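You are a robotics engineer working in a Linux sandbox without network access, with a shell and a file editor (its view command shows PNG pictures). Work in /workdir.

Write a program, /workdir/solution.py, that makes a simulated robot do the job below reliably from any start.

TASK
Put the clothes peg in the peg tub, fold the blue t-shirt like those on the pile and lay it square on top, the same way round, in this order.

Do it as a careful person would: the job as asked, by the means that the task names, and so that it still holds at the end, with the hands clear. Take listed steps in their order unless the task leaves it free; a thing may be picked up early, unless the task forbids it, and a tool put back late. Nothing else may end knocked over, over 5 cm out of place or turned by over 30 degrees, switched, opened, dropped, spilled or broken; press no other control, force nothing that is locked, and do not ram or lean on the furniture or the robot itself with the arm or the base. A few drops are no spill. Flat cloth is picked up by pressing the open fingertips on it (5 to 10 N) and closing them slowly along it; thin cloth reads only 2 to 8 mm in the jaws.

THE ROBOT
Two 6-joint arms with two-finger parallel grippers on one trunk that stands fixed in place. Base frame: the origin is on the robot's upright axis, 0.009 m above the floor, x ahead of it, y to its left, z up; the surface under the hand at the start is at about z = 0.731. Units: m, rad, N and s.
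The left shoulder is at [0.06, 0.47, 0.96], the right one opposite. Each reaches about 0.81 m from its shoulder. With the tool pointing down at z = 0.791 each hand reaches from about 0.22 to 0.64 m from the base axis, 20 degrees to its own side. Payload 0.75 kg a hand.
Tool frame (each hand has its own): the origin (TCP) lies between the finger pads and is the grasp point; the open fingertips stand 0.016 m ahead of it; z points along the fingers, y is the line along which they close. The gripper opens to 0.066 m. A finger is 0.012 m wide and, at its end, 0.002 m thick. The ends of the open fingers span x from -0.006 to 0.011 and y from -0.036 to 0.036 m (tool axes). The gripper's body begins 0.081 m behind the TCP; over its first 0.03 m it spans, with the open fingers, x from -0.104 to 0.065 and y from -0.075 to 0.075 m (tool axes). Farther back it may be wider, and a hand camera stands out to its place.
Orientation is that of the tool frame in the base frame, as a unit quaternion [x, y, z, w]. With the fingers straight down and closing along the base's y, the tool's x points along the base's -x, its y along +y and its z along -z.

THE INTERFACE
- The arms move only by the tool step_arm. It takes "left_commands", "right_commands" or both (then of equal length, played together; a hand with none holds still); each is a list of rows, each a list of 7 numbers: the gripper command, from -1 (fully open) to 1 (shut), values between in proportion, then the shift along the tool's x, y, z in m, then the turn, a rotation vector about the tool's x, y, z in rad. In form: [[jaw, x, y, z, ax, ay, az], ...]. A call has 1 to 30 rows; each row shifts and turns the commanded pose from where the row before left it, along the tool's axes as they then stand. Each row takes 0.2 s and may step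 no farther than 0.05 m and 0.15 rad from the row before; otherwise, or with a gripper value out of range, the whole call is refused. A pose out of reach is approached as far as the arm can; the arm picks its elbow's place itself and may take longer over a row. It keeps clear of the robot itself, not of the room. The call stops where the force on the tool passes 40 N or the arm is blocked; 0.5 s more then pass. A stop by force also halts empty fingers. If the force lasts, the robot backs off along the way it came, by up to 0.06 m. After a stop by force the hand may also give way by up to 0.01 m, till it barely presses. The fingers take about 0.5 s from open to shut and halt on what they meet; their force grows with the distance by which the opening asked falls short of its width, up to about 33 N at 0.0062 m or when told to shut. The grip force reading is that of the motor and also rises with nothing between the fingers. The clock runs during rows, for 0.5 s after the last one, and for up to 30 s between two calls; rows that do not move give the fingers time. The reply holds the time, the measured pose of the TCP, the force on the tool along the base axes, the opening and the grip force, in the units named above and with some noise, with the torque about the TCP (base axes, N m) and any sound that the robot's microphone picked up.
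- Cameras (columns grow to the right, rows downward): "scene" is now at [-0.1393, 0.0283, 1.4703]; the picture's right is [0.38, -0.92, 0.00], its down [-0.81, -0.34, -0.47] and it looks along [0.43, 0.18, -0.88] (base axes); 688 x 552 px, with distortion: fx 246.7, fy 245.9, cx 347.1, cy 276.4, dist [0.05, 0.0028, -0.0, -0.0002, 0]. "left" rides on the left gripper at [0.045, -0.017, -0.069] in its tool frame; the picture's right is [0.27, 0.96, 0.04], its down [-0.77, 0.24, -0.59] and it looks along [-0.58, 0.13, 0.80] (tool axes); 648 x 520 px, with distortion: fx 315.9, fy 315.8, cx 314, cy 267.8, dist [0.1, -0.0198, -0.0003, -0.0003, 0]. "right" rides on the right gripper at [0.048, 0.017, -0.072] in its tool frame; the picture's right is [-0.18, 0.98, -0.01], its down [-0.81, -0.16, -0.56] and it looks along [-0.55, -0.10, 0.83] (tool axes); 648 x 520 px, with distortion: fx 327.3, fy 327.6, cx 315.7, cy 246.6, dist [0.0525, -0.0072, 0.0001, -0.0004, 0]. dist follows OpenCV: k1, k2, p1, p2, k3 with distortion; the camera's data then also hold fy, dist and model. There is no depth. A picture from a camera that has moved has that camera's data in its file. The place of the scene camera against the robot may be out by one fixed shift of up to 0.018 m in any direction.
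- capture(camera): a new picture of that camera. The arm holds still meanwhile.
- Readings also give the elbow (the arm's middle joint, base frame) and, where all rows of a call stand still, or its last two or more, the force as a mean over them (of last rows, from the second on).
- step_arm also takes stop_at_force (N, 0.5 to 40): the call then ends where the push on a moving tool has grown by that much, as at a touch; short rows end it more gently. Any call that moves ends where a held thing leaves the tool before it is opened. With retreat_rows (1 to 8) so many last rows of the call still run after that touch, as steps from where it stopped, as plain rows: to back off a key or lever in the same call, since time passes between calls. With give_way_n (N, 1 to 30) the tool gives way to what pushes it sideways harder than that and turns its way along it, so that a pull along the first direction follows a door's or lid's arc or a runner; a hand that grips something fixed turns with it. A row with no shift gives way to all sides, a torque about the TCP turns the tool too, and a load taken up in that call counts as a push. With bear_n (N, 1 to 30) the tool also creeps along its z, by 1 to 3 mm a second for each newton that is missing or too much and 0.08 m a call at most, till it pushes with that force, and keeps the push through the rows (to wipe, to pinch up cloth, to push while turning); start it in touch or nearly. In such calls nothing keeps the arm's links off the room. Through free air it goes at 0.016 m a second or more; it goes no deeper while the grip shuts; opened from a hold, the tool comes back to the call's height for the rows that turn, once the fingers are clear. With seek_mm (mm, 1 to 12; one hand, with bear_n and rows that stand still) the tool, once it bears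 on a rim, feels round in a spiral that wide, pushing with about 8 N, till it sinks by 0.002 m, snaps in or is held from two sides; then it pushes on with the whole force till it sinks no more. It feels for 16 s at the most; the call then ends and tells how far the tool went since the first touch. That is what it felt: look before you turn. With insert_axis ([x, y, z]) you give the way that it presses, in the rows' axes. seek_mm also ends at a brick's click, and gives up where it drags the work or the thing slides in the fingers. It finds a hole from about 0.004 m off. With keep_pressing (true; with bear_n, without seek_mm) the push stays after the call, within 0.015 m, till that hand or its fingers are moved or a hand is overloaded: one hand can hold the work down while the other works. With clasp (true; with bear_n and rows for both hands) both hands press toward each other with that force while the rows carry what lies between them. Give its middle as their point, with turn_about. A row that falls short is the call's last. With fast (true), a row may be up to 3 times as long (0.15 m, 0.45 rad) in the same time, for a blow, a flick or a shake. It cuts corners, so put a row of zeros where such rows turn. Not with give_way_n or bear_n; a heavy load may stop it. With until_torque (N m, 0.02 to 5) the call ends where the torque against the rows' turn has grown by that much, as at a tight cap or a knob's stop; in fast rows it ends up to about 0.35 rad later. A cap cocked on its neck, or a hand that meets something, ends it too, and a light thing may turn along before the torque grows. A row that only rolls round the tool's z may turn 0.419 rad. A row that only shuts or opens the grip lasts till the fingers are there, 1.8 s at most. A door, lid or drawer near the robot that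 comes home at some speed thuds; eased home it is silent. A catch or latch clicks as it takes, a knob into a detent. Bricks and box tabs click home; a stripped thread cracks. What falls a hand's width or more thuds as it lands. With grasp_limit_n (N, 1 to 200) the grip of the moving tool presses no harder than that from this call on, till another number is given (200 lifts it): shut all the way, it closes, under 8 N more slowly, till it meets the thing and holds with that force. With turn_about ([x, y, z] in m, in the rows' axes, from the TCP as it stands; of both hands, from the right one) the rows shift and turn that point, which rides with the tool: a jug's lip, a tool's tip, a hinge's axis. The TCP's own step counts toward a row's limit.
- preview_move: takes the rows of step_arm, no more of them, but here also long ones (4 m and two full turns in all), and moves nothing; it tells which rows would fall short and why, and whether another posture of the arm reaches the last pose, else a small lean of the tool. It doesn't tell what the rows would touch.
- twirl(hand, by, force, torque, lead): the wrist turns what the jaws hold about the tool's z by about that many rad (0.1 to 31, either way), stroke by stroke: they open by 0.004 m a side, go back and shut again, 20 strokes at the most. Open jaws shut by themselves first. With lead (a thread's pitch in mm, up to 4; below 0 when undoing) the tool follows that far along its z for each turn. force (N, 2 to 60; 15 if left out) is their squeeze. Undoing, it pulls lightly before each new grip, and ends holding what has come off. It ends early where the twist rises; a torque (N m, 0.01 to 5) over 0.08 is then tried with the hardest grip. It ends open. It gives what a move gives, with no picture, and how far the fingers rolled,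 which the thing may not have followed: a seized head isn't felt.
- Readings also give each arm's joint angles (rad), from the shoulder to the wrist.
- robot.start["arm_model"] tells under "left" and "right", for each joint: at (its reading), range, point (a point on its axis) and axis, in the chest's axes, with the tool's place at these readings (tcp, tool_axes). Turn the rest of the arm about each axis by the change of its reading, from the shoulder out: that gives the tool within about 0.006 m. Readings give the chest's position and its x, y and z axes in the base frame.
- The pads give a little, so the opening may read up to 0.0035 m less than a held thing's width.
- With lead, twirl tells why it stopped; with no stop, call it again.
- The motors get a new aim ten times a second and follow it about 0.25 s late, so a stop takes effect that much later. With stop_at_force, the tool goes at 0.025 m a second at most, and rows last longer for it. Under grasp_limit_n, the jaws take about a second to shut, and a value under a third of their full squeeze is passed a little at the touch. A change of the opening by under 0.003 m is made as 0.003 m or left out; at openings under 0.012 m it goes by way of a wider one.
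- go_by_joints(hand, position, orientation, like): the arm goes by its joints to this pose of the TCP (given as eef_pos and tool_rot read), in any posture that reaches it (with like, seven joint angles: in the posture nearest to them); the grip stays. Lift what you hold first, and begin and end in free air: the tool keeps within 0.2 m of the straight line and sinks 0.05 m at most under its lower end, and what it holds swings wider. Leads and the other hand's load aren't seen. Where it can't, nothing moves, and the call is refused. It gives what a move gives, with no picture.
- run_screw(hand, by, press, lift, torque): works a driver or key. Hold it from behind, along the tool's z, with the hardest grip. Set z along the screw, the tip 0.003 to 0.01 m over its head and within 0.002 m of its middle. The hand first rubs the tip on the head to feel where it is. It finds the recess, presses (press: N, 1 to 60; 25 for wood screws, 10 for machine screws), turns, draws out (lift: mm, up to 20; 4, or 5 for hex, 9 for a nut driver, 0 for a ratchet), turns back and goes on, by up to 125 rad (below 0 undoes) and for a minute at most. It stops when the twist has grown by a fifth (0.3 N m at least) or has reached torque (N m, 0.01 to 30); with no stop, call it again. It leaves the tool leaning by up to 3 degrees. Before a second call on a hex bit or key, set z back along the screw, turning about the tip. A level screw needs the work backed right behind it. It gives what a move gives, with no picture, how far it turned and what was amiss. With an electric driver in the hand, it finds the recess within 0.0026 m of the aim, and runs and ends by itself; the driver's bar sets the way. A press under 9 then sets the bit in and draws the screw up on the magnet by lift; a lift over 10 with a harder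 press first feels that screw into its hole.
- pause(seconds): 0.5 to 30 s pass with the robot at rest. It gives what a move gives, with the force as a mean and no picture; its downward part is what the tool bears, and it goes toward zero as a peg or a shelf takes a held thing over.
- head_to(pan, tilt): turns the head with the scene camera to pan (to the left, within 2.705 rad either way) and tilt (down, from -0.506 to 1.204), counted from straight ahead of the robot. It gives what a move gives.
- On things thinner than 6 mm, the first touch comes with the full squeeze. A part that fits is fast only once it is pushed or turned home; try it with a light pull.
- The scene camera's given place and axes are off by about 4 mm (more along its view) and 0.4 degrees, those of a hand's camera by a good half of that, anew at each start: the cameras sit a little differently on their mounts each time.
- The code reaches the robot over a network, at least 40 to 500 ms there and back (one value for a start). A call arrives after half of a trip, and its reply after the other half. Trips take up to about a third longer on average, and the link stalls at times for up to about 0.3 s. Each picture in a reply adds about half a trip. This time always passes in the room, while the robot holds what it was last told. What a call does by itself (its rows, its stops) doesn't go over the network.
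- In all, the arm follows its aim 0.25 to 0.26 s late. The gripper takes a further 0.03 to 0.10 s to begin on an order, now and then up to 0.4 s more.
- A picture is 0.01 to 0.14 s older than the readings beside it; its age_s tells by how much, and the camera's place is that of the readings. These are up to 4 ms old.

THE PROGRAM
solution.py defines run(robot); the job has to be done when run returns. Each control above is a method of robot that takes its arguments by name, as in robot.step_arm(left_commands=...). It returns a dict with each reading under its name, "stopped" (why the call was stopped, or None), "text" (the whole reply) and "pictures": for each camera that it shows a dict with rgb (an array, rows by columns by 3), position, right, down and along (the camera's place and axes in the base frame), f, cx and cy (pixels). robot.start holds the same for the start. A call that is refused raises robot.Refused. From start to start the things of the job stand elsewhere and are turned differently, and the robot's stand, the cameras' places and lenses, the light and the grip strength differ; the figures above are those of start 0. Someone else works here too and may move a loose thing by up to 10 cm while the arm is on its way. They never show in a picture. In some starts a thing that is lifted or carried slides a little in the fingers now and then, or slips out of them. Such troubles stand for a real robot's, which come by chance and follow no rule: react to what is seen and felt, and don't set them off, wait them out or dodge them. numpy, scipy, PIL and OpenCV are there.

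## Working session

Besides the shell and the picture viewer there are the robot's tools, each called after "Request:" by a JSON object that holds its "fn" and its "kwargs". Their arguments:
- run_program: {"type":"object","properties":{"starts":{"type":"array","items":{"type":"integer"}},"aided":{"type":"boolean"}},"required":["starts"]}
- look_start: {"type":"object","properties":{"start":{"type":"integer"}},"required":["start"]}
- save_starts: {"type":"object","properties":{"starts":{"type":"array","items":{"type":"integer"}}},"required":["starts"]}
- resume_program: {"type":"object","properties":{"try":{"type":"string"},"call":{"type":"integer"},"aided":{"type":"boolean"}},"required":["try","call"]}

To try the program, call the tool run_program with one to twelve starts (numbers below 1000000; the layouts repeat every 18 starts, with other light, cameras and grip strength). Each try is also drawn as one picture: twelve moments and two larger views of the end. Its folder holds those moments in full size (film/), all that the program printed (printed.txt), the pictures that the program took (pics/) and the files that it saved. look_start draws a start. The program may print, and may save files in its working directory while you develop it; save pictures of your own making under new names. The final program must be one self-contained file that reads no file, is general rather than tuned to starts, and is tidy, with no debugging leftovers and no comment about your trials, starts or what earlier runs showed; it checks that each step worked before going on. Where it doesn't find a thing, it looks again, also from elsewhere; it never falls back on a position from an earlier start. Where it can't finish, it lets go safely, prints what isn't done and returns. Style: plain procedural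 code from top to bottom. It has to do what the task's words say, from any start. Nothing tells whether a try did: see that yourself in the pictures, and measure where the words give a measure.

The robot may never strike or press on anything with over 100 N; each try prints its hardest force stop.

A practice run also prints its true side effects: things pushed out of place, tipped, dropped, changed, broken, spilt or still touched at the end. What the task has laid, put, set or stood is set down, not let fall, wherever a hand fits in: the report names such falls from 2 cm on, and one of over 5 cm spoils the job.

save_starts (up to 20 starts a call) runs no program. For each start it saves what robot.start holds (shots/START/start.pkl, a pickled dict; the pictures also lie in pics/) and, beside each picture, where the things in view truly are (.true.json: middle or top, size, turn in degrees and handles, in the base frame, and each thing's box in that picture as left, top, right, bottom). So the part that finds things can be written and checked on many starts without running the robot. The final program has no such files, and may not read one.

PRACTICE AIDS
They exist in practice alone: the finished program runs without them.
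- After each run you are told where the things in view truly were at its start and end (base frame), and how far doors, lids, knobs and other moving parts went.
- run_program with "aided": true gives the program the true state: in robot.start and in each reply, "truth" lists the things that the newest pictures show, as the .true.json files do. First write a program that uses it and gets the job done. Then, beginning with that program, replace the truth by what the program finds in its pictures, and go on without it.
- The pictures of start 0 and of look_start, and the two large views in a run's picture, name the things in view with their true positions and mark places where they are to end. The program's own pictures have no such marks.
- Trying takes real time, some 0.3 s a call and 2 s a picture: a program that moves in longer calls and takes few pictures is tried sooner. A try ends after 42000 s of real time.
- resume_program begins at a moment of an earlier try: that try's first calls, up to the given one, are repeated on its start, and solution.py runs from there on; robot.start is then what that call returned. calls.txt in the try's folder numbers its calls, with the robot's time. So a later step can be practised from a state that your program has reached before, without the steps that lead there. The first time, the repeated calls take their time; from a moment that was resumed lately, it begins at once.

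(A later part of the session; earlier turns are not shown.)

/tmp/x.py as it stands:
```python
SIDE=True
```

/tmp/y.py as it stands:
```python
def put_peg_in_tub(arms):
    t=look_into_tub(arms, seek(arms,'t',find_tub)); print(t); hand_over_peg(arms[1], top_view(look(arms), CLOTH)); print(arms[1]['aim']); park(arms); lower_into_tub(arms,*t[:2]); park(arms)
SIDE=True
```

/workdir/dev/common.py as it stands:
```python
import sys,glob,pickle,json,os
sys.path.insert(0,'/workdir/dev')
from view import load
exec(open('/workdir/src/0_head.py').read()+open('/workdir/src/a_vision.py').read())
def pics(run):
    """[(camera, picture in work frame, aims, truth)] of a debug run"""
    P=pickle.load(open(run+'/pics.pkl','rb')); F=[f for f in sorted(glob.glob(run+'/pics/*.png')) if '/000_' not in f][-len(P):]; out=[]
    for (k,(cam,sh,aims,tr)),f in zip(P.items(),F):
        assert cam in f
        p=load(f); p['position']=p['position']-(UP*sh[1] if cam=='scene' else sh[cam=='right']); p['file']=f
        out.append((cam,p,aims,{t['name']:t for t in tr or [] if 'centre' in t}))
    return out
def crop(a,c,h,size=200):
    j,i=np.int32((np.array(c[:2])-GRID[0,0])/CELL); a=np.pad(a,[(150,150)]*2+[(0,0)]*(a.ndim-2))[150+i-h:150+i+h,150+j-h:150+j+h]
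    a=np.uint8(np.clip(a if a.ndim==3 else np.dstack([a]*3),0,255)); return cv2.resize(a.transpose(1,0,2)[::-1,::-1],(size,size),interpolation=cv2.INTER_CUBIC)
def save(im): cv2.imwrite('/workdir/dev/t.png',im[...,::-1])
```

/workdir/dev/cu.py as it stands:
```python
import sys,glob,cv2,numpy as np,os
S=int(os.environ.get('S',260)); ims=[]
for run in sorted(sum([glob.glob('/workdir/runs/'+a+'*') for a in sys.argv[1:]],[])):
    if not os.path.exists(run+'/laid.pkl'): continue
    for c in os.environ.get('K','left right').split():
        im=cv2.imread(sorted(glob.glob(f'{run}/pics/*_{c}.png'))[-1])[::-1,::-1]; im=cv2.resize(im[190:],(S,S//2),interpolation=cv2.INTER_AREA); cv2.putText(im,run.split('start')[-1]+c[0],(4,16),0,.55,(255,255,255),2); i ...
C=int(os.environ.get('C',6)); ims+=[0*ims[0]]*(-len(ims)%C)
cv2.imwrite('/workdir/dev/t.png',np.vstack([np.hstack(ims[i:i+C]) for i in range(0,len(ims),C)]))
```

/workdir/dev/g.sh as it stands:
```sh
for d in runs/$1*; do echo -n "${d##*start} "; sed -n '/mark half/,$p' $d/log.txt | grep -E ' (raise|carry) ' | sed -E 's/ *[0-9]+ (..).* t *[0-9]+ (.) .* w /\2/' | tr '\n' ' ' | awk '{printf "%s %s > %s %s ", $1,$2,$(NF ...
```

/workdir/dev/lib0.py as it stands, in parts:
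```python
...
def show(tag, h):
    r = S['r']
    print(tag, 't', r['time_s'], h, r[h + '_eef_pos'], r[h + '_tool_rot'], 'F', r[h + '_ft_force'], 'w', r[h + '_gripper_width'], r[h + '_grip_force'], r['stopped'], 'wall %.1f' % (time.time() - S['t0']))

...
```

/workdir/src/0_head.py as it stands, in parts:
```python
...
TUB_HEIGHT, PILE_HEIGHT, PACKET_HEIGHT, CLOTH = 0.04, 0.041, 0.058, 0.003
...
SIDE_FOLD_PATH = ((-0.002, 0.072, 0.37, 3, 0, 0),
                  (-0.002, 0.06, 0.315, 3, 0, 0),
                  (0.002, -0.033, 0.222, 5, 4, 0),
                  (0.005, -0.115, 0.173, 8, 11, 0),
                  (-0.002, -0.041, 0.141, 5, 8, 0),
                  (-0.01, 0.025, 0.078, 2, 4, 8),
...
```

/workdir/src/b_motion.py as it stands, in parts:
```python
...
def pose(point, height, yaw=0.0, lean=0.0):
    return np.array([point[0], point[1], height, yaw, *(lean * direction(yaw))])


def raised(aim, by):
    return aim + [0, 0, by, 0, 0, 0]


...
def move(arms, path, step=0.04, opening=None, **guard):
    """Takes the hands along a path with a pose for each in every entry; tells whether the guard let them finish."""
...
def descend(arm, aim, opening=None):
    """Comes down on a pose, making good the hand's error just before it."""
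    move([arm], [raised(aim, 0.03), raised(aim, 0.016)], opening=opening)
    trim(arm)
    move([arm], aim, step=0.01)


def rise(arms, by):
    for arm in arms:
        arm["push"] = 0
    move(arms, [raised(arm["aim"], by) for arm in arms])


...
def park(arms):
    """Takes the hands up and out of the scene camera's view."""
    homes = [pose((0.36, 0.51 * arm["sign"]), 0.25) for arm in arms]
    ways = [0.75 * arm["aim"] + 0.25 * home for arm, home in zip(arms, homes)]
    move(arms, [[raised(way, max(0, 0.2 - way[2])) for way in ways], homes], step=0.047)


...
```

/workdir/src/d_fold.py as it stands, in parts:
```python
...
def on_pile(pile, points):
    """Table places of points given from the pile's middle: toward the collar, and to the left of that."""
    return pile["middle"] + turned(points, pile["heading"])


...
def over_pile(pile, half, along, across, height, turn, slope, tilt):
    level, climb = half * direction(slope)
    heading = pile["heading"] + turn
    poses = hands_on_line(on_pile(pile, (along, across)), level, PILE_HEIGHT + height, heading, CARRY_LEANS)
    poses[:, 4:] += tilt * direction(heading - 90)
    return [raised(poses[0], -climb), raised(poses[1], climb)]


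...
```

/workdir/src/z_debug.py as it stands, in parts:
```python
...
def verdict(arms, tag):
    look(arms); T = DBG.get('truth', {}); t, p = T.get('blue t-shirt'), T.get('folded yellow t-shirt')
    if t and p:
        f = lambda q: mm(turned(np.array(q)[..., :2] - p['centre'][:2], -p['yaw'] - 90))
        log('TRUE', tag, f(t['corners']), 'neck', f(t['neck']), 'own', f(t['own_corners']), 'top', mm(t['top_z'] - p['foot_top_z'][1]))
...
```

Request:
{"fn": "run_program", "kwargs": {"starts": [394,395,396,397,398,399,400,401,402,403,404,406], "aided": true}}

```text
start 394: the program ran to its end; ended at 423 s after 257 calls; force stops 0; side effects: none; picture: runs/035_start394/film.png
truly, at the start (base frame, m): clothes peg middle [0.557, -0.142, 0.741], turned 7.0 degrees; peg tub top [0.534, 0.378, 0.737], turned -54.0 degrees; blue t-shirt middle [0.433, 0.049, 0.735], its own corners (two of the hem, then the upper outer ends) [[0.668, -0.113, 0.735], [0.541, 0.128, 0.751], [0.319, 0.301, 0.735], [0.321, -0.203, 0.736]], the middle of its top edge [0.233, 0.049, 0.735], 100% lying open; oil bottle middle [0.33, 0.399, 0.785], turned -108.0 degrees; peg tub middle [0.534, 0.378, 0.754], turned -54.0 degrees; vinegar bottle middle [0.465, 0.475, 0.785], turned -64.0 degrees; shaker cap middle [0.258, 0.444, 0.742], turned -117.0 degrees; folded yellow t-shirt middle [0.451, -0.335, 0.764], turned -85.0 degrees; folded white t-shirt middle [0.451, -0.329, 0.743], turned -88.0 degrees; shaker cap middle [0.227, 0.545, 0.742], turned -36.0 degrees
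truly, at the end (base frame, m): blue t-shirt middle [0.451, -0.334, 0.787], its own corners (two of the hem, then the upper outer ends) [[0.525, -0.312, 0.786], [0.529, -0.341, 0.781], [0.507, -0.3, 0.775], [0.48, -0.379, 0.787]], the middle of its top edge [0.569, -0.332, 0.776], 28% lying open; folded yellow t-shirt middle [0.458, -0.332, 0.764], turned -90.0 degrees; folded white t-shirt middle [0.458, -0.331, 0.743], turned -90.0 degrees

start 395: the program ran to its end; ended at 475 s after 237 calls; force stops 0; side effects: none; picture: runs/035_start395/film.png
truly, at the start (base frame, m): clothes peg middle [0.574, -0.193, 0.755], turned 0.0 degrees; peg tub top [0.531, 0.345, 0.751], turned -101.0 degrees; blue t-shirt middle [0.429, 0.012, 0.75], its own corners (two of the hem, then the upper outer ends) [[0.668, -0.145, 0.748], [0.533, 0.052, 0.758], [0.312, 0.266, 0.749], [0.323, -0.239, 0.749]], the middle of its top edge [0.23, 0.011, 0.748], 98% lying open; oil bottle middle [0.334, 0.398, 0.799], turned -66.0 degrees; folded yellow t-shirt middle [0.441, -0.367, 0.778], turned -84.0 degrees; folded white t-shirt middle [0.441, -0.362, 0.757], turned -87.0 degrees; vinegar bottle middle [0.422, 0.408, 0.799], turned -111.0 degrees; shaker cap middle [0.244, 0.393, 0.756], turned -78.0 degrees; peg tub middle [0.531, 0.345, 0.767], turned -101.0 degrees; shaker cap middle [0.228, 0.489, 0.756], turned -98.0 degrees
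truly, at the end (base frame, m): blue t-shirt middle [0.451, -0.372, 0.802], its own corners (two of the hem, then the upper outer ends) [[0.536, -0.35, 0.79], [0.523, -0.4, 0.793], [0.518, -0.354, 0.791], [0.464, -0.407, 0.799]], the middle of its top edge [0.572, -0.377, 0.788], 30% lying open; folded yellow t-shirt middle [0.456, -0.363, 0.778], turned -95.0 degrees; folded white t-shirt middle [0.456, -0.369, 0.757], turned -96.0 degrees

start 396: the program ran to its end; ended at 299 s after 175 calls; force stops 0; side effects: none; picture: runs/035_start396/film.png
truly, at the start (base frame, m): clothes peg middle [0.473, -0.148, 0.739], turned -20.0 degrees; peg tub top [0.525, 0.372, 0.735], turned -113.0 degrees; blue t-shirt middle [0.422, 0.097, 0.734], its own corners (two of the hem, then the upper outer ends) [[0.66, -0.057, 0.733], [0.641, 0.274, 0.733], [0.289, 0.337, 0.733], [0.39, -0.059, 0.757]], the middle of its top edge [0.221, 0.079, 0.733], 100% lying open; peg tub middle [0.525, 0.372, 0.752], turned -113.0 degrees; vinegar bottle middle [0.403, 0.491, 0.787], turned -99.0 degrees; oil bottle middle [0.29, 0.473, 0.787], turned -74.0 degrees; shaker cap middle [0.227, 0.518, 0.741], turned -61.0 degrees; folded yellow t-shirt middle [0.413, -0.313, 0.762], turned -79.0 degrees; folded white t-shirt middle [0.412, -0.306, 0.741], turned -82.0 degrees; red cap middle [0.48, 0.6, 0.742], turned -106.0 degrees
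truly, at the end (base frame, m): blue t-shirt middle [0.411, -0.303, 0.786], its own corners (two of the hem, then the upper outer ends) [[0.494, -0.283, 0.776], [0.487, -0.31, 0.78], [0.489, -0.275, 0.775], [0.419, -0.334, 0.782]], the middle of its top edge [0.526, -0.285, 0.774], 29% lying open; folded yellow t-shirt middle [0.418, -0.309, 0.762], turned -88.0 degrees; folded white t-shirt middle [0.418, -0.309, 0.741], turned -89.0 degrees

start 397: the program ran to its end; ended at 292 s after 194 calls; force stops 0; side effects: none; picture: runs/035_start397/film.png
truly, at the start (base frame, m): clothes peg middle [0.644, -0.111, 0.742], turned 12.0 degrees; peg tub top [0.457, 0.377, 0.737], turned -50.0 degrees; blue t-shirt middle [0.414, 0.082, 0.736], its own corners (two of the hem, then the upper outer ends) [[0.658, -0.051, 0.735], [0.618, 0.278, 0.735], [0.378, 0.163, 0.748], [0.321, -0.174, 0.735]], the middle of its top edge [0.213, 0.07, 0.735], 95% lying open; folded yellow t-shirt middle [0.395, -0.312, 0.764], turned -77.0 degrees; peg tub middle [0.457, 0.377, 0.752], turned -50.0 degrees; oil bottle middle [0.283, 0.422, 0.786], turned -77.0 degrees; folded white t-shirt middle [0.394, -0.304, 0.743], turned -79.0 degrees; vinegar bottle middle [0.372, 0.475, 0.786], turned -89.0 degrees; red cap middle [0.425, 0.536, 0.744], turned -118.0 degrees
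truly, at the end (base frame, m): blue t-shirt middle [0.377, -0.305, 0.787], its own corners (two of the hem, then the upper outer ends) [[0.464, -0.275, 0.776], [0.457, -0.3, 0.776], [0.413, -0.287, 0.775], [0.399, -0.336, 0.784]], the middle of its top edge [0.495, -0.298, 0.777], 29% lying open; folded yellow t-shirt middle [0.394, -0.305, 0.764], turned -81.0 degrees; folded white t-shirt middle [0.395, -0.301, 0.743], turned -82.0 degrees

start 398: the program ran to its end; ended at 357 s after 214 calls; force stops 0; side effects: none; picture: runs/035_start398/film.png
truly, at the start (base frame, m): clothes peg middle [0.546, -0.133, 0.743], turned 3.0 degrees; peg tub top [0.541, 0.366, 0.739], turned -102.0 degrees; blue t-shirt middle [0.438, 0.065, 0.737], its own corners (two of the hem, then the upper outer ends) [[0.673, -0.096, 0.737], [0.666, 0.236, 0.737], [0.318, 0.315, 0.738], [0.328, -0.189, 0.738]], the middle of its top edge [0.235, 0.061, 0.737], 100% lying open; folded yellow t-shirt middle [0.37, -0.349, 0.766], turned -97.0 degrees; folded white t-shirt middle [0.368, -0.352, 0.745], turned -100.0 degrees; oil bottle middle [0.385, 0.476, 0.79], turned -104.0 degrees; shaker cap middle [0.246, 0.43, 0.745], turned -131.0 degrees; peg tub middle [0.541, 0.366, 0.754], turned -102.0 degrees; vinegar bottle middle [0.465, 0.481, 0.79], turned -73.0 degrees
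truly, at the end (base frame, m): blue t-shirt middle [0.363, -0.353, 0.791], its own corners (two of the hem, then the upper outer ends) [[0.437, -0.355, 0.788], [0.43, -0.376, 0.789], [0.428, -0.345, 0.777], [0.386, -0.4, 0.792]], the middle of its top edge [0.48, -0.383, 0.778], 29% lying open; folded yellow t-shirt middle [0.374, -0.353, 0.766], turned -102.0 degrees; folded white t-shirt middle [0.373, -0.356, 0.745], turned -103.0 degrees

start 399: the program ran to its end; ended at 339 s after 223 calls; force stops 0; side effects: none; picture: runs/035_start399/film.png
truly, at the start (base frame, m): clothes peg middle [0.485, -0.141, 0.743], turned -14.0 degrees; peg tub top [0.563, 0.371, 0.739], turned -56.0 degrees; blue t-shirt middle [0.428, 0.075, 0.739], its own corners (two of the hem, then the upper outer ends) [[0.664, -0.081, 0.737], [0.643, 0.25, 0.737], [0.29, 0.312, 0.737], [0.368, -0.065, 0.763]], the middle of its top edge [0.224, 0.053, 0.737], 94% lying open; vinegar bottle middle [0.426, 0.437, 0.786], turned -137.0 degrees; oil bottle middle [0.339, 0.437, 0.786], turned -117.0 degrees; peg tub middle [0.563, 0.371, 0.755], turned -56.0 degrees; folded yellow t-shirt middle [0.405, -0.332, 0.766], turned -72.0 degrees; folded white t-shirt middle [0.403, -0.323, 0.745], turned -75.0 degrees; shaker cap middle [0.233, 0.454, 0.744], turned -75.0 degrees; shaker cap middle [0.237, 0.524, 0.744], turned -95.0 degrees; red cap middle [0.471, 0.603, 0.745], turned -105.0 degrees
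truly, at the end (base frame, m): blue t-shirt middle [0.398, -0.336, 0.79], its own corners (two of the hem, then the upper outer ends) [[0.47, -0.299, 0.778], [0.473, -0.333, 0.781], [0.444, -0.293, 0.778], [0.43, -0.368, 0.786]], the middle of its top edge [0.515, -0.3, 0.777], 31% lying open; folded yellow t-shirt middle [0.405, -0.331, 0.766], turned -75.0 degrees; folded white t-shirt middle [0.407, -0.325, 0.745], turned -76.0 degrees

start 400: the program ran to its end; ended at 438 s after 266 calls; force stops 0; side effects: none; picture: runs/035_start400/film.png
truly, at the start (base frame, m): clothes peg middle [0.592, -0.2, 0.746], turned -7.0 degrees; peg tub top [0.566, 0.3, 0.742], turned -87.0 degrees; blue t-shirt middle [0.417, 0.041, 0.741], its own corners (two of the hem, then the upper outer ends) [[0.644, -0.13, 0.74], [0.652, 0.202, 0.741], [0.308, 0.265, 0.746], [0.295, -0.207, 0.741]], the middle of its top edge [0.215, 0.048, 0.74], 100% lying open; peg tub middle [0.566, 0.3, 0.758], turned -87.0 degrees; vinegar bottle middle [0.375, 0.447, 0.788], turned -32.0 degrees; shaker cap middle [0.25, 0.414, 0.747], turned -47.0 degrees; oil bottle middle [0.304, 0.463, 0.788], turned -53.0 degrees; folded yellow t-shirt middle [0.38, -0.334, 0.77], turned -100.0 degrees; folded white t-shirt middle [0.378, -0.336, 0.748], turned -103.0 degrees; shaker cap middle [0.23, 0.499, 0.747], turned -134.0 degrees; red cap middle [0.542, 0.523, 0.748], turned -49.0 degrees
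truly, at the end (base frame, m): blue t-shirt middle [0.379, -0.328, 0.797], its own corners (two of the hem, then the upper outer ends) [[0.454, -0.328, 0.783], [0.475, -0.366, 0.781], [0.443, -0.321, 0.787], [0.378, -0.366, 0.798]], the middle of its top edge [0.491, -0.353, 0.784], 28% lying open; folded yellow t-shirt middle [0.383, -0.334, 0.77], turned -102.0 degrees; folded white t-shirt middle [0.38, -0.338, 0.748], turned -102.0 degrees

start 401: the program ran to its end; ended at 355 s after 226 calls; force stops 0; side effects: none; picture: runs/035_start401/film.png
truly, at the start (base frame, m): clothes peg middle [0.441, -0.19, 0.742], turned -42.0 degrees; peg tub top [0.654, 0.258, 0.737], turned -93.0 degrees; blue t-shirt middle [0.434, 0.04, 0.737], its own corners (two of the hem, then the upper outer ends) [[0.646, -0.152, 0.735], [0.675, 0.18, 0.736], [0.337, 0.294, 0.736], [0.27, -0.148, 0.735]], the middle of its top edge [0.285, 0.085, 0.745], 95% lying open; folded yellow t-shirt middle [0.377, -0.36, 0.765], turned -98.0 degrees; folded white t-shirt middle [0.375, -0.36, 0.744], turned -101.0 degrees; oil bottle middle [0.375, 0.422, 0.786], turned -102.0 degrees; vinegar bottle middle [0.472, 0.387, 0.786], turned -61.0 degrees; shaker cap middle [0.262, 0.411, 0.743], turned -105.0 degrees
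truly, at the end (base frame, m): blue t-shirt middle [0.369, -0.357, 0.791], its own corners (two of the hem, then the upper outer ends) [[0.438, -0.372, 0.787], [0.436, -0.391, 0.782], [0.408, -0.341, 0.776], [0.409, -0.411, 0.79]], the middle of its top edge [0.485, -0.399, 0.777], 29% lying open; folded yellow t-shirt middle [0.38, -0.359, 0.765], turned -103.0 degrees; folded white t-shirt middle [0.378, -0.363, 0.744], turned -103.0 degrees

start 402: the program ran to its end; ended at 367 s after 245 calls; force stops 0; side effects: none; picture: runs/035_start402/film.png
truly, at the start (base frame, m): clothes peg middle [0.554, -0.206, 0.743], turned 8.0 degrees; peg tub top [0.588, 0.268, 0.738], turned -111.0 degrees; blue t-shirt middle [0.446, 0.021, 0.736], its own corners (two of the hem, then the upper outer ends) [[0.664, -0.163, 0.736], [0.689, 0.169, 0.736], [0.35, 0.281, 0.737], [0.312, -0.222, 0.737]], the middle of its top edge [0.243, 0.036, 0.736], 100% lying open; folded yellow t-shirt middle [0.366, -0.365, 0.765], turned -94.0 degrees; folded white t-shirt middle [0.365, -0.362, 0.744], turned -97.0 degrees; oil bottle middle [0.403, 0.398, 0.788], turned -90.0 degrees; shaker cap middle [0.282, 0.401, 0.744], turned -75.0 degrees; vinegar bottle middle [0.507, 0.378, 0.788], turned -96.0 degrees; peg tub middle [0.588, 0.268, 0.754], turned -111.0 degrees
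truly, at the end (base frame, m): blue t-shirt middle [0.369, -0.357, 0.794], its own corners (two of the hem, then the upper outer ends) [[0.455, -0.348, 0.777], [0.442, -0.41, 0.778], [0.427, -0.347, 0.777], [0.382, -0.391, 0.793]], the middle of its top edge [0.486, -0.375, 0.778], 28% lying open; folded yellow t-shirt middle [0.378, -0.367, 0.765], turned -105.0 degrees; folded white t-shirt middle [0.374, -0.371, 0.744], turned -106.0 degrees

start 403: the program ran to its end; ended at 353 s after 218 calls; force stops 0; side effects: none; picture: runs/035_start403/film.png
truly, at the start (base frame, m): clothes peg middle [0.531, -0.106, 0.747], turned -3.0 degrees; peg tub top [0.492, 0.349, 0.743], turned -72.0 degrees; blue t-shirt middle [0.413, 0.095, 0.741], its own corners (two of the hem, then the upper outer ends) [[0.656, -0.054, 0.74], [0.632, 0.278, 0.741], [0.28, 0.339, 0.742], [0.317, -0.165, 0.742]], the middle of its top edge [0.211, 0.081, 0.74], 100% lying open; oil bottle middle [0.293, 0.474, 0.795], turned -75.0 degrees; peg tub middle [0.492, 0.349, 0.758], turned -72.0 degrees; vinegar bottle middle [0.393, 0.504, 0.795], turned -79.0 degrees; shaker cap middle [0.236, 0.525, 0.749], turned -75.0 degrees; red cap middle [0.494, 0.567, 0.75], turned -41.0 degrees; cruet stand middle [0.33, 0.63, 0.814], turned -76.0 degrees; green cap middle [0.445, 0.658, 0.75], turned -74.0 degrees
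truly, at the end (base frame, m): blue t-shirt middle [0.474, -0.301, 0.792], its own corners (two of the hem, then the upper outer ends) [[0.564, -0.261, 0.782], [0.565, -0.317, 0.781], [0.504, -0.262, 0.781], [0.508, -0.336, 0.79]], the middle of its top edge [0.589, -0.282, 0.782], 29% lying open; folded yellow t-shirt middle [0.492, -0.295, 0.77], turned -80.0 degrees; folded white t-shirt middle [0.493, -0.29, 0.749], turned -81.0 degrees

start 404: the program ran to its end; ended at 338 s after 209 calls; force stops 0; side effects: none; picture: runs/035_start404/film.png
truly, at the start (base frame, m): clothes peg middle [0.557, -0.214, 0.743], turned 4.0 degrees; peg tub top [0.546, 0.357, 0.74], turned -119.0 degrees; blue t-shirt middle [0.423, 0.035, 0.739], its own corners (two of the hem, then the upper outer ends) [[0.647, -0.137, 0.737], [0.655, 0.195, 0.737], [0.308, 0.286, 0.738], [0.38, -0.118, 0.762]], the middle of its top edge [0.223, 0.033, 0.737], 98% lying open; oil bottle middle [0.353, 0.422, 0.786], turned -133.0 degrees; vinegar bottle middle [0.444, 0.428, 0.786], turned -67.0 degrees; peg tub middle [0.546, 0.357, 0.756], turned -119.0 degrees; folded yellow t-shirt middle [0.329, -0.361, 0.767], turned -86.0 degrees; shaker cap middle [0.234, 0.447, 0.744], turned -44.0 degrees; folded white t-shirt middle [0.33, -0.355, 0.745], turned -89.0 degrees; red cap middle [0.491, 0.47, 0.746], turned -111.0 degrees; shaker cap middle [0.244, 0.534, 0.744], turned -78.0 degrees
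truly, at the end (base frame, m): blue t-shirt middle [0.323, -0.357, 0.792], its own corners (two of the hem, then the upper outer ends) [[0.398, -0.32, 0.779], [0.396, -0.35, 0.783], [0.385, -0.324, 0.78], [0.349, -0.378, 0.795]], the middle of its top edge [0.439, -0.358, 0.778], 28% lying open; folded yellow t-shirt middle [0.327, -0.361, 0.767], turned -86.0 degrees; folded white t-shirt middle [0.329, -0.357, 0.745], turned -87.0 degrees

start 406: the program ran to its end; ended at 420 s after 248 calls; force stops 0; side effects: none; picture: runs/035_start406/film.png
truly, at the start (base frame, m): clothes peg middle [0.481, -0.145, 0.749], turned -36.0 degrees; peg tub top [0.57, 0.334, 0.745], turned -81.0 degrees; blue t-shirt middle [0.435, 0.069, 0.744], its own corners (two of the hem, then the upper outer ends) [[0.66, -0.109, 0.743], [0.671, 0.224, 0.743], [0.327, 0.32, 0.743], [0.313, -0.063, 0.762]], the middle of its top edge [0.233, 0.069, 0.743], 100% lying open; oil bottle middle [0.34, 0.419, 0.797], turned -100.0 degrees; peg tub middle [0.57, 0.334, 0.761], turned -81.0 degrees; folded yellow t-shirt middle [0.45, -0.346, 0.772], turned -89.0 degrees; folded white t-shirt middle [0.448, -0.342, 0.751], turned -92.0 degrees; shaker cap middle [0.254, 0.444, 0.751], turned -135.0 degrees; vinegar bottle middle [0.465, 0.495, 0.797], turned -93.0 degrees
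truly, at the end (base frame, m): blue t-shirt middle [0.448, -0.345, 0.798], its own corners (two of the hem, then the upper outer ends) [[0.528, -0.333, 0.785], [0.521, -0.346, 0.786], [0.497, -0.32, 0.783], [0.483, -0.396, 0.8]], the middle of its top edge [0.568, -0.357, 0.784], 28% lying open; folded yellow t-shirt middle [0.457, -0.343, 0.772], turned -92.0 degrees; folded white t-shirt middle [0.456, -0.343, 0.751], turned -92.0 degrees
```

```bash
cd /workdir; S=250 python3 dev/m.py 035; cp dev/t.png dev/t1.png; grep '!' runs/035*/log.txt | grep -v drawn | cut -c1-170 | head -5; S=300 C=4 python3 dev/cu.py 035; grep -h 'TRUE end' runs/035*/log.txt | sed -E 's/TRUE end//; s/own.*top/top/'
```

```text
394 R [-77 -87 -94] L [91 94 93] N [-107 -111 -112] F [108 102 104] pr [-29 -12] fill 91 top 37 neck [107, 98] 
395 R [ -92 -103 -105] L [86 92 91] N [-103 -100  -98] F [112 109 118] pr [-30  -4] fill 93 top 52 neck [117, -1] 
396 R [-71 -86 -95] L [101 104  99] N [-101 -102 -109] F [105 100 103] pr [-30   6] fill 88 top 42 neck [108, 22] 
397 R [-83 -90 -96] L [106 100  90] N [-128 -121 -113] F [105 107 109] pr [-33   3] fill 95 top 38 neck [101, -10] 
398 R [ -87  -96 -101] L [93 92 89] N [-113 -106 -111] F [115 116 111] pr [-28  -6] fill 93 top 45 neck [110, -8] 
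399 R [ -89 -100 -107] L [95 96 93] N [-111 -106 -105] F [111 112 113] pr [-26   0] fill 94 top 43 neck [114, 1] 
400 R [-59 -90 -99] L [101  97  94] N [ -89  -96 -106] F [113 104 105] pr [-22  -5] fill 84 top 53 neck [108, 4] 
401 R [ -80  -92 -100] L [90 91 87] N [-110 -100 -101] F [105 110 110] pr [-27   3] fill 92 top 61 neck [111, -16] 
402 R [-78 -92 -94] L [ 92  96 102] N [ -92 -104 -110] F [110 114 118] pr [-9  9] fill 90 top 54 neck [106, 21] 
403 R [ -90 -100  -98] L [91 97 94] N [-126 -118 -110] F [98 92 98] pr [-47  -5] fill 90 top 40 neck [98, -5] 
404 R [-73 -88 -95] L [91 96 99] N [-104 -102  -98] F [115 100 104] pr [-30  -2] fill 87 top 44 neck [111, -6] 
406 R [-78 -89 -95] L [82 90 88] N [-103  -97 -105] F [120 104 111] pr [-25  -4] fill 87 top 55 neck [112, -9] 
mean [ -80  -93  -98   93   96   93 -107 -105 -107  110  106  109  -28   -1
   90   47] 
sd   [ 9  5  4  7  4  4 11  8  5  6  7  6  8  6  3  7]
runs/035_start398/log.txt:    ! looking again for peg tub
 [[-94, -80], [110, -100], [94, 92], [-117, 70]] neck [111, 0] top 37
 [[104, -119], [107, 87], [-101, 75], [-110, -84]] neck [117, -4] top 52
 [[106, -100], [96, 102], [-113, 93], [-112, -60]] neck [109, 20] top 42
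 [[90, -99], [96, 86], [-101, 100], [-125, -73]] neck [101, -9] top 37
 [[108, -95], [103, 90], [-116, 82], [-119, -70]] neck [110, -7] top 45
 [[-119, -79], [102, -109], [106, 91], [-104, 85]] neck [114, 1] top 43
 [[104, -105], [94, 96], [-113, 86], [-107, -50]] neck [110, 4] top 52
 [[98, -103], [111, 87], [-105, 83], [-116, -68]] neck [111, -15] top 61
 [[100, -98], [94, 107], [-117, 84], [-76, -95]] neck [106, 20] top 54
 [[-128, -77], [82, -104], [88, 92], [-119, 72]] neck [98, -4] top 40
 [[-112, -65], [115, -72], [99, 100], [-104, 84]] neck [112, -5] top 44
 [[-109, -69], [112, -78], [101, 88], [-109, 76]] neck [111, -10] top 55
```

View /workdir/dev/t1.png

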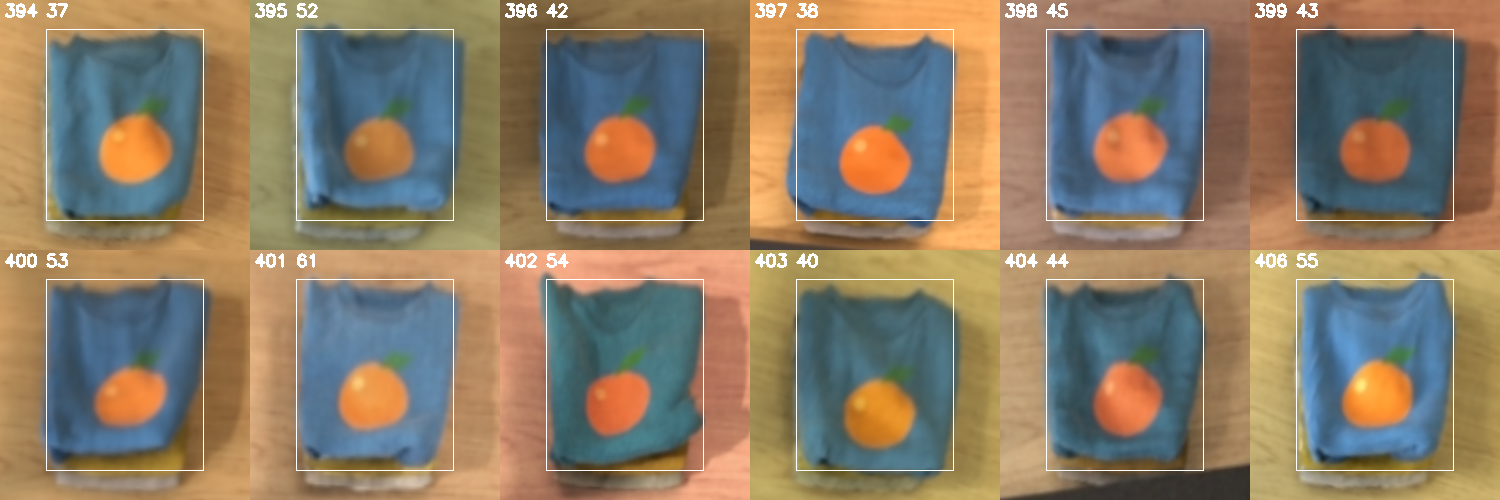

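View /workdir/dev/t.png

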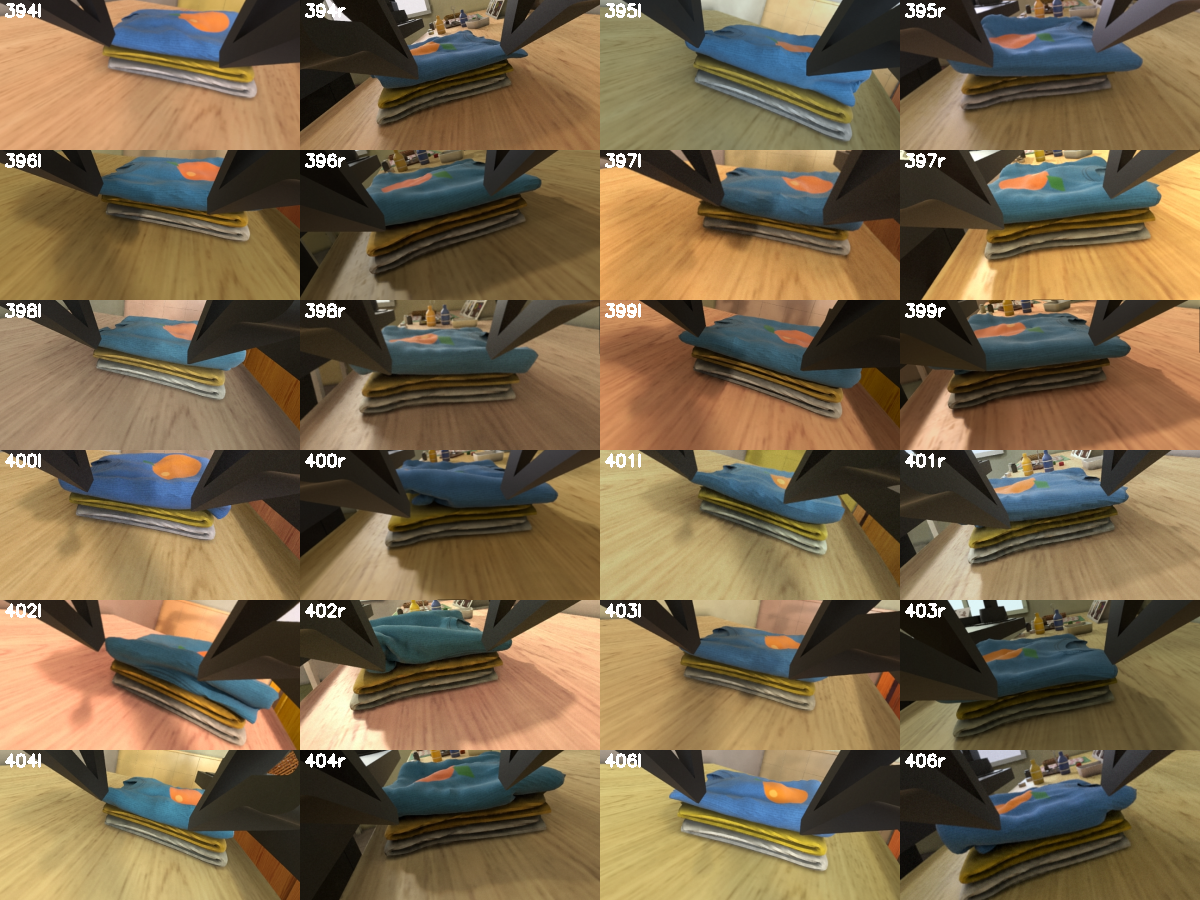

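```bash
cd /workdir; cp -r src src_035
cat > dev/xl.py <<'EOF'
def PATH(t0=3, t1=8, rev=11, h=.173, y=-.115, ar=.005, a0=-.002, y0=-.033, end=.064, te=1, hang=0):
    return dict(SIDE_FOLD_PATH=((a0,y0+.105,.37,t0,hang,0),(a0,y0+.093,.315,t0,hang,0),((a0+ar)/2,y0,.222,(t0+t1)/2,(2*hang+rev)/3,0),(ar,y,h,t1,rev,0),
      ((ar-.01)/2,-.041,.141,.6*t1,.73*rev,0),(-.01,end-.039,.078,.25*t1,.36*rev,8),(-.01,end,.026,te,0,24)))
def skip_peg(arms): pass
D=[(1,1,1),(1,-1,-1),(-1,1,-1),(-1,-1,1),(1,1,-1),(1,-1,1),(-1,1,1),(-1,-1,-1),(1,1,1),(1,-1,-1),(-1,1,-1),(-1,-1,1)]
EOF
cat dev/xl.py > /tmp/x.py; cat >> /tmp/x.py <<'EOF'
U=[0,0,0]
def side_views(arms,pile):
    r=arms[1]
    p=pose(on_pile(pile,(-.085,-.045)),PILE_HEIGHT+.014,pile['heading'],10)
    move([r],raised(p,.08),opening=.045); descend(r,p); show('pat',[r]); rise([r],.07); park([r]); verdict(arms,'pat')
    a,b=[pose(on_pile(pile,q),PILE_HEIGHT+.025+.004*U[2],pile['heading']+80,0) for q in((-.055,0),(-.075,-.115))]
    move([r],raised(a,.08),opening=.05); descend(r,a); show('strk',[r]); move([r],b,step=.015); show('strk',[r]); rise([r],.07); park([r]); verdict(arms,'stroke')
    raise SystemExit
VARIANTS={s:dict(U=list(u),**PATH(t0=13+3*u[0],t1=12+2*u[0],rev=9+2*u[1],y0=-.036)) for s,u in zip([400,402,406,405,*range(407,415)],D)}
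EOF
cat /tmp/x.py > /tmp/y.py; cat >> /tmp/y.py <<'EOF'
def put_peg_in_tub(arms):
    pile={'middle':np.array([.36,-.1]),'heading':3}; globals().update(VARIANTS[400])
    for p in SIDE_FOLD_PATH: move(arms,over_pile(pile,.085,*p))
    park(arms); side_views(arms,pile)
EOF
python3 dev/b.py /tmp/y.py; python3 dev/dry.py runs/019_start121 | tail -5 | cut -c1-200; python3 dev/b.py /tmp/x.py;  bash dev/g.sh 035
```

```text
variant None
cal right 0.74 [0.369 0.068] [0.369 0.068]
cal left 0.74 [0.369 0.068] [0.369 0.068]
end wall 0

394 l7.3 r6.4 > l7.0 r6.2 6/-2 11/2 15/8 17/9 18/13 18/13 18/14 
395 l6.6 r6.6 > l6.2 r6.6 6/8 8/10 9/16 8/22 5/10 6/7 8/14 
396 l6.7 r7.6 > l6.4 r7.3 6/6 8/5 11/10 12/11 13/12 14/11 14/14 
397 l6.4 r6.7 > l6.2 r6.2 6/12 6/10 7/12 8/14 8/12 8/10 9/11 
398 l6.8 r7.6 > l6.5 r6.8 6/5 9/7 11/10 12/10 13/13 13/12 13/13 
399 l6.5 r6.5 > l6.5 r6.1 6/9 8/9 9/13 9/15 8/11 9/11 10/14 
400 l7.4 r7.4 > l7.0 r7.0 6/11 7/9 8/9 9/12 10/12 10/12 10/11 
401 l6.1 r4.8 > l4.4 r4.1 6/-1 11/1 15/9 17/17 15/10 16/9 18/13 
402 l7.2 r7.6 > l7.0 r7.0 6/3 10/5 12/15 12/24 8/7 10/7 12/13 
403 l6.8 r4.4 > l6.6 r4.3 6/2 10/3 13/7 15/9 17/12 17/13 17/14 
404 l6.3 r4.8 > l6.3 r4.5 6/3 9/6 12/9 13/13 13/11 14/10 15/13 
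406 l6.2 r6.2 > l5.5 r5.2 6/4 9/7 11/12 12/12 12/13 12/11 13/11 
```

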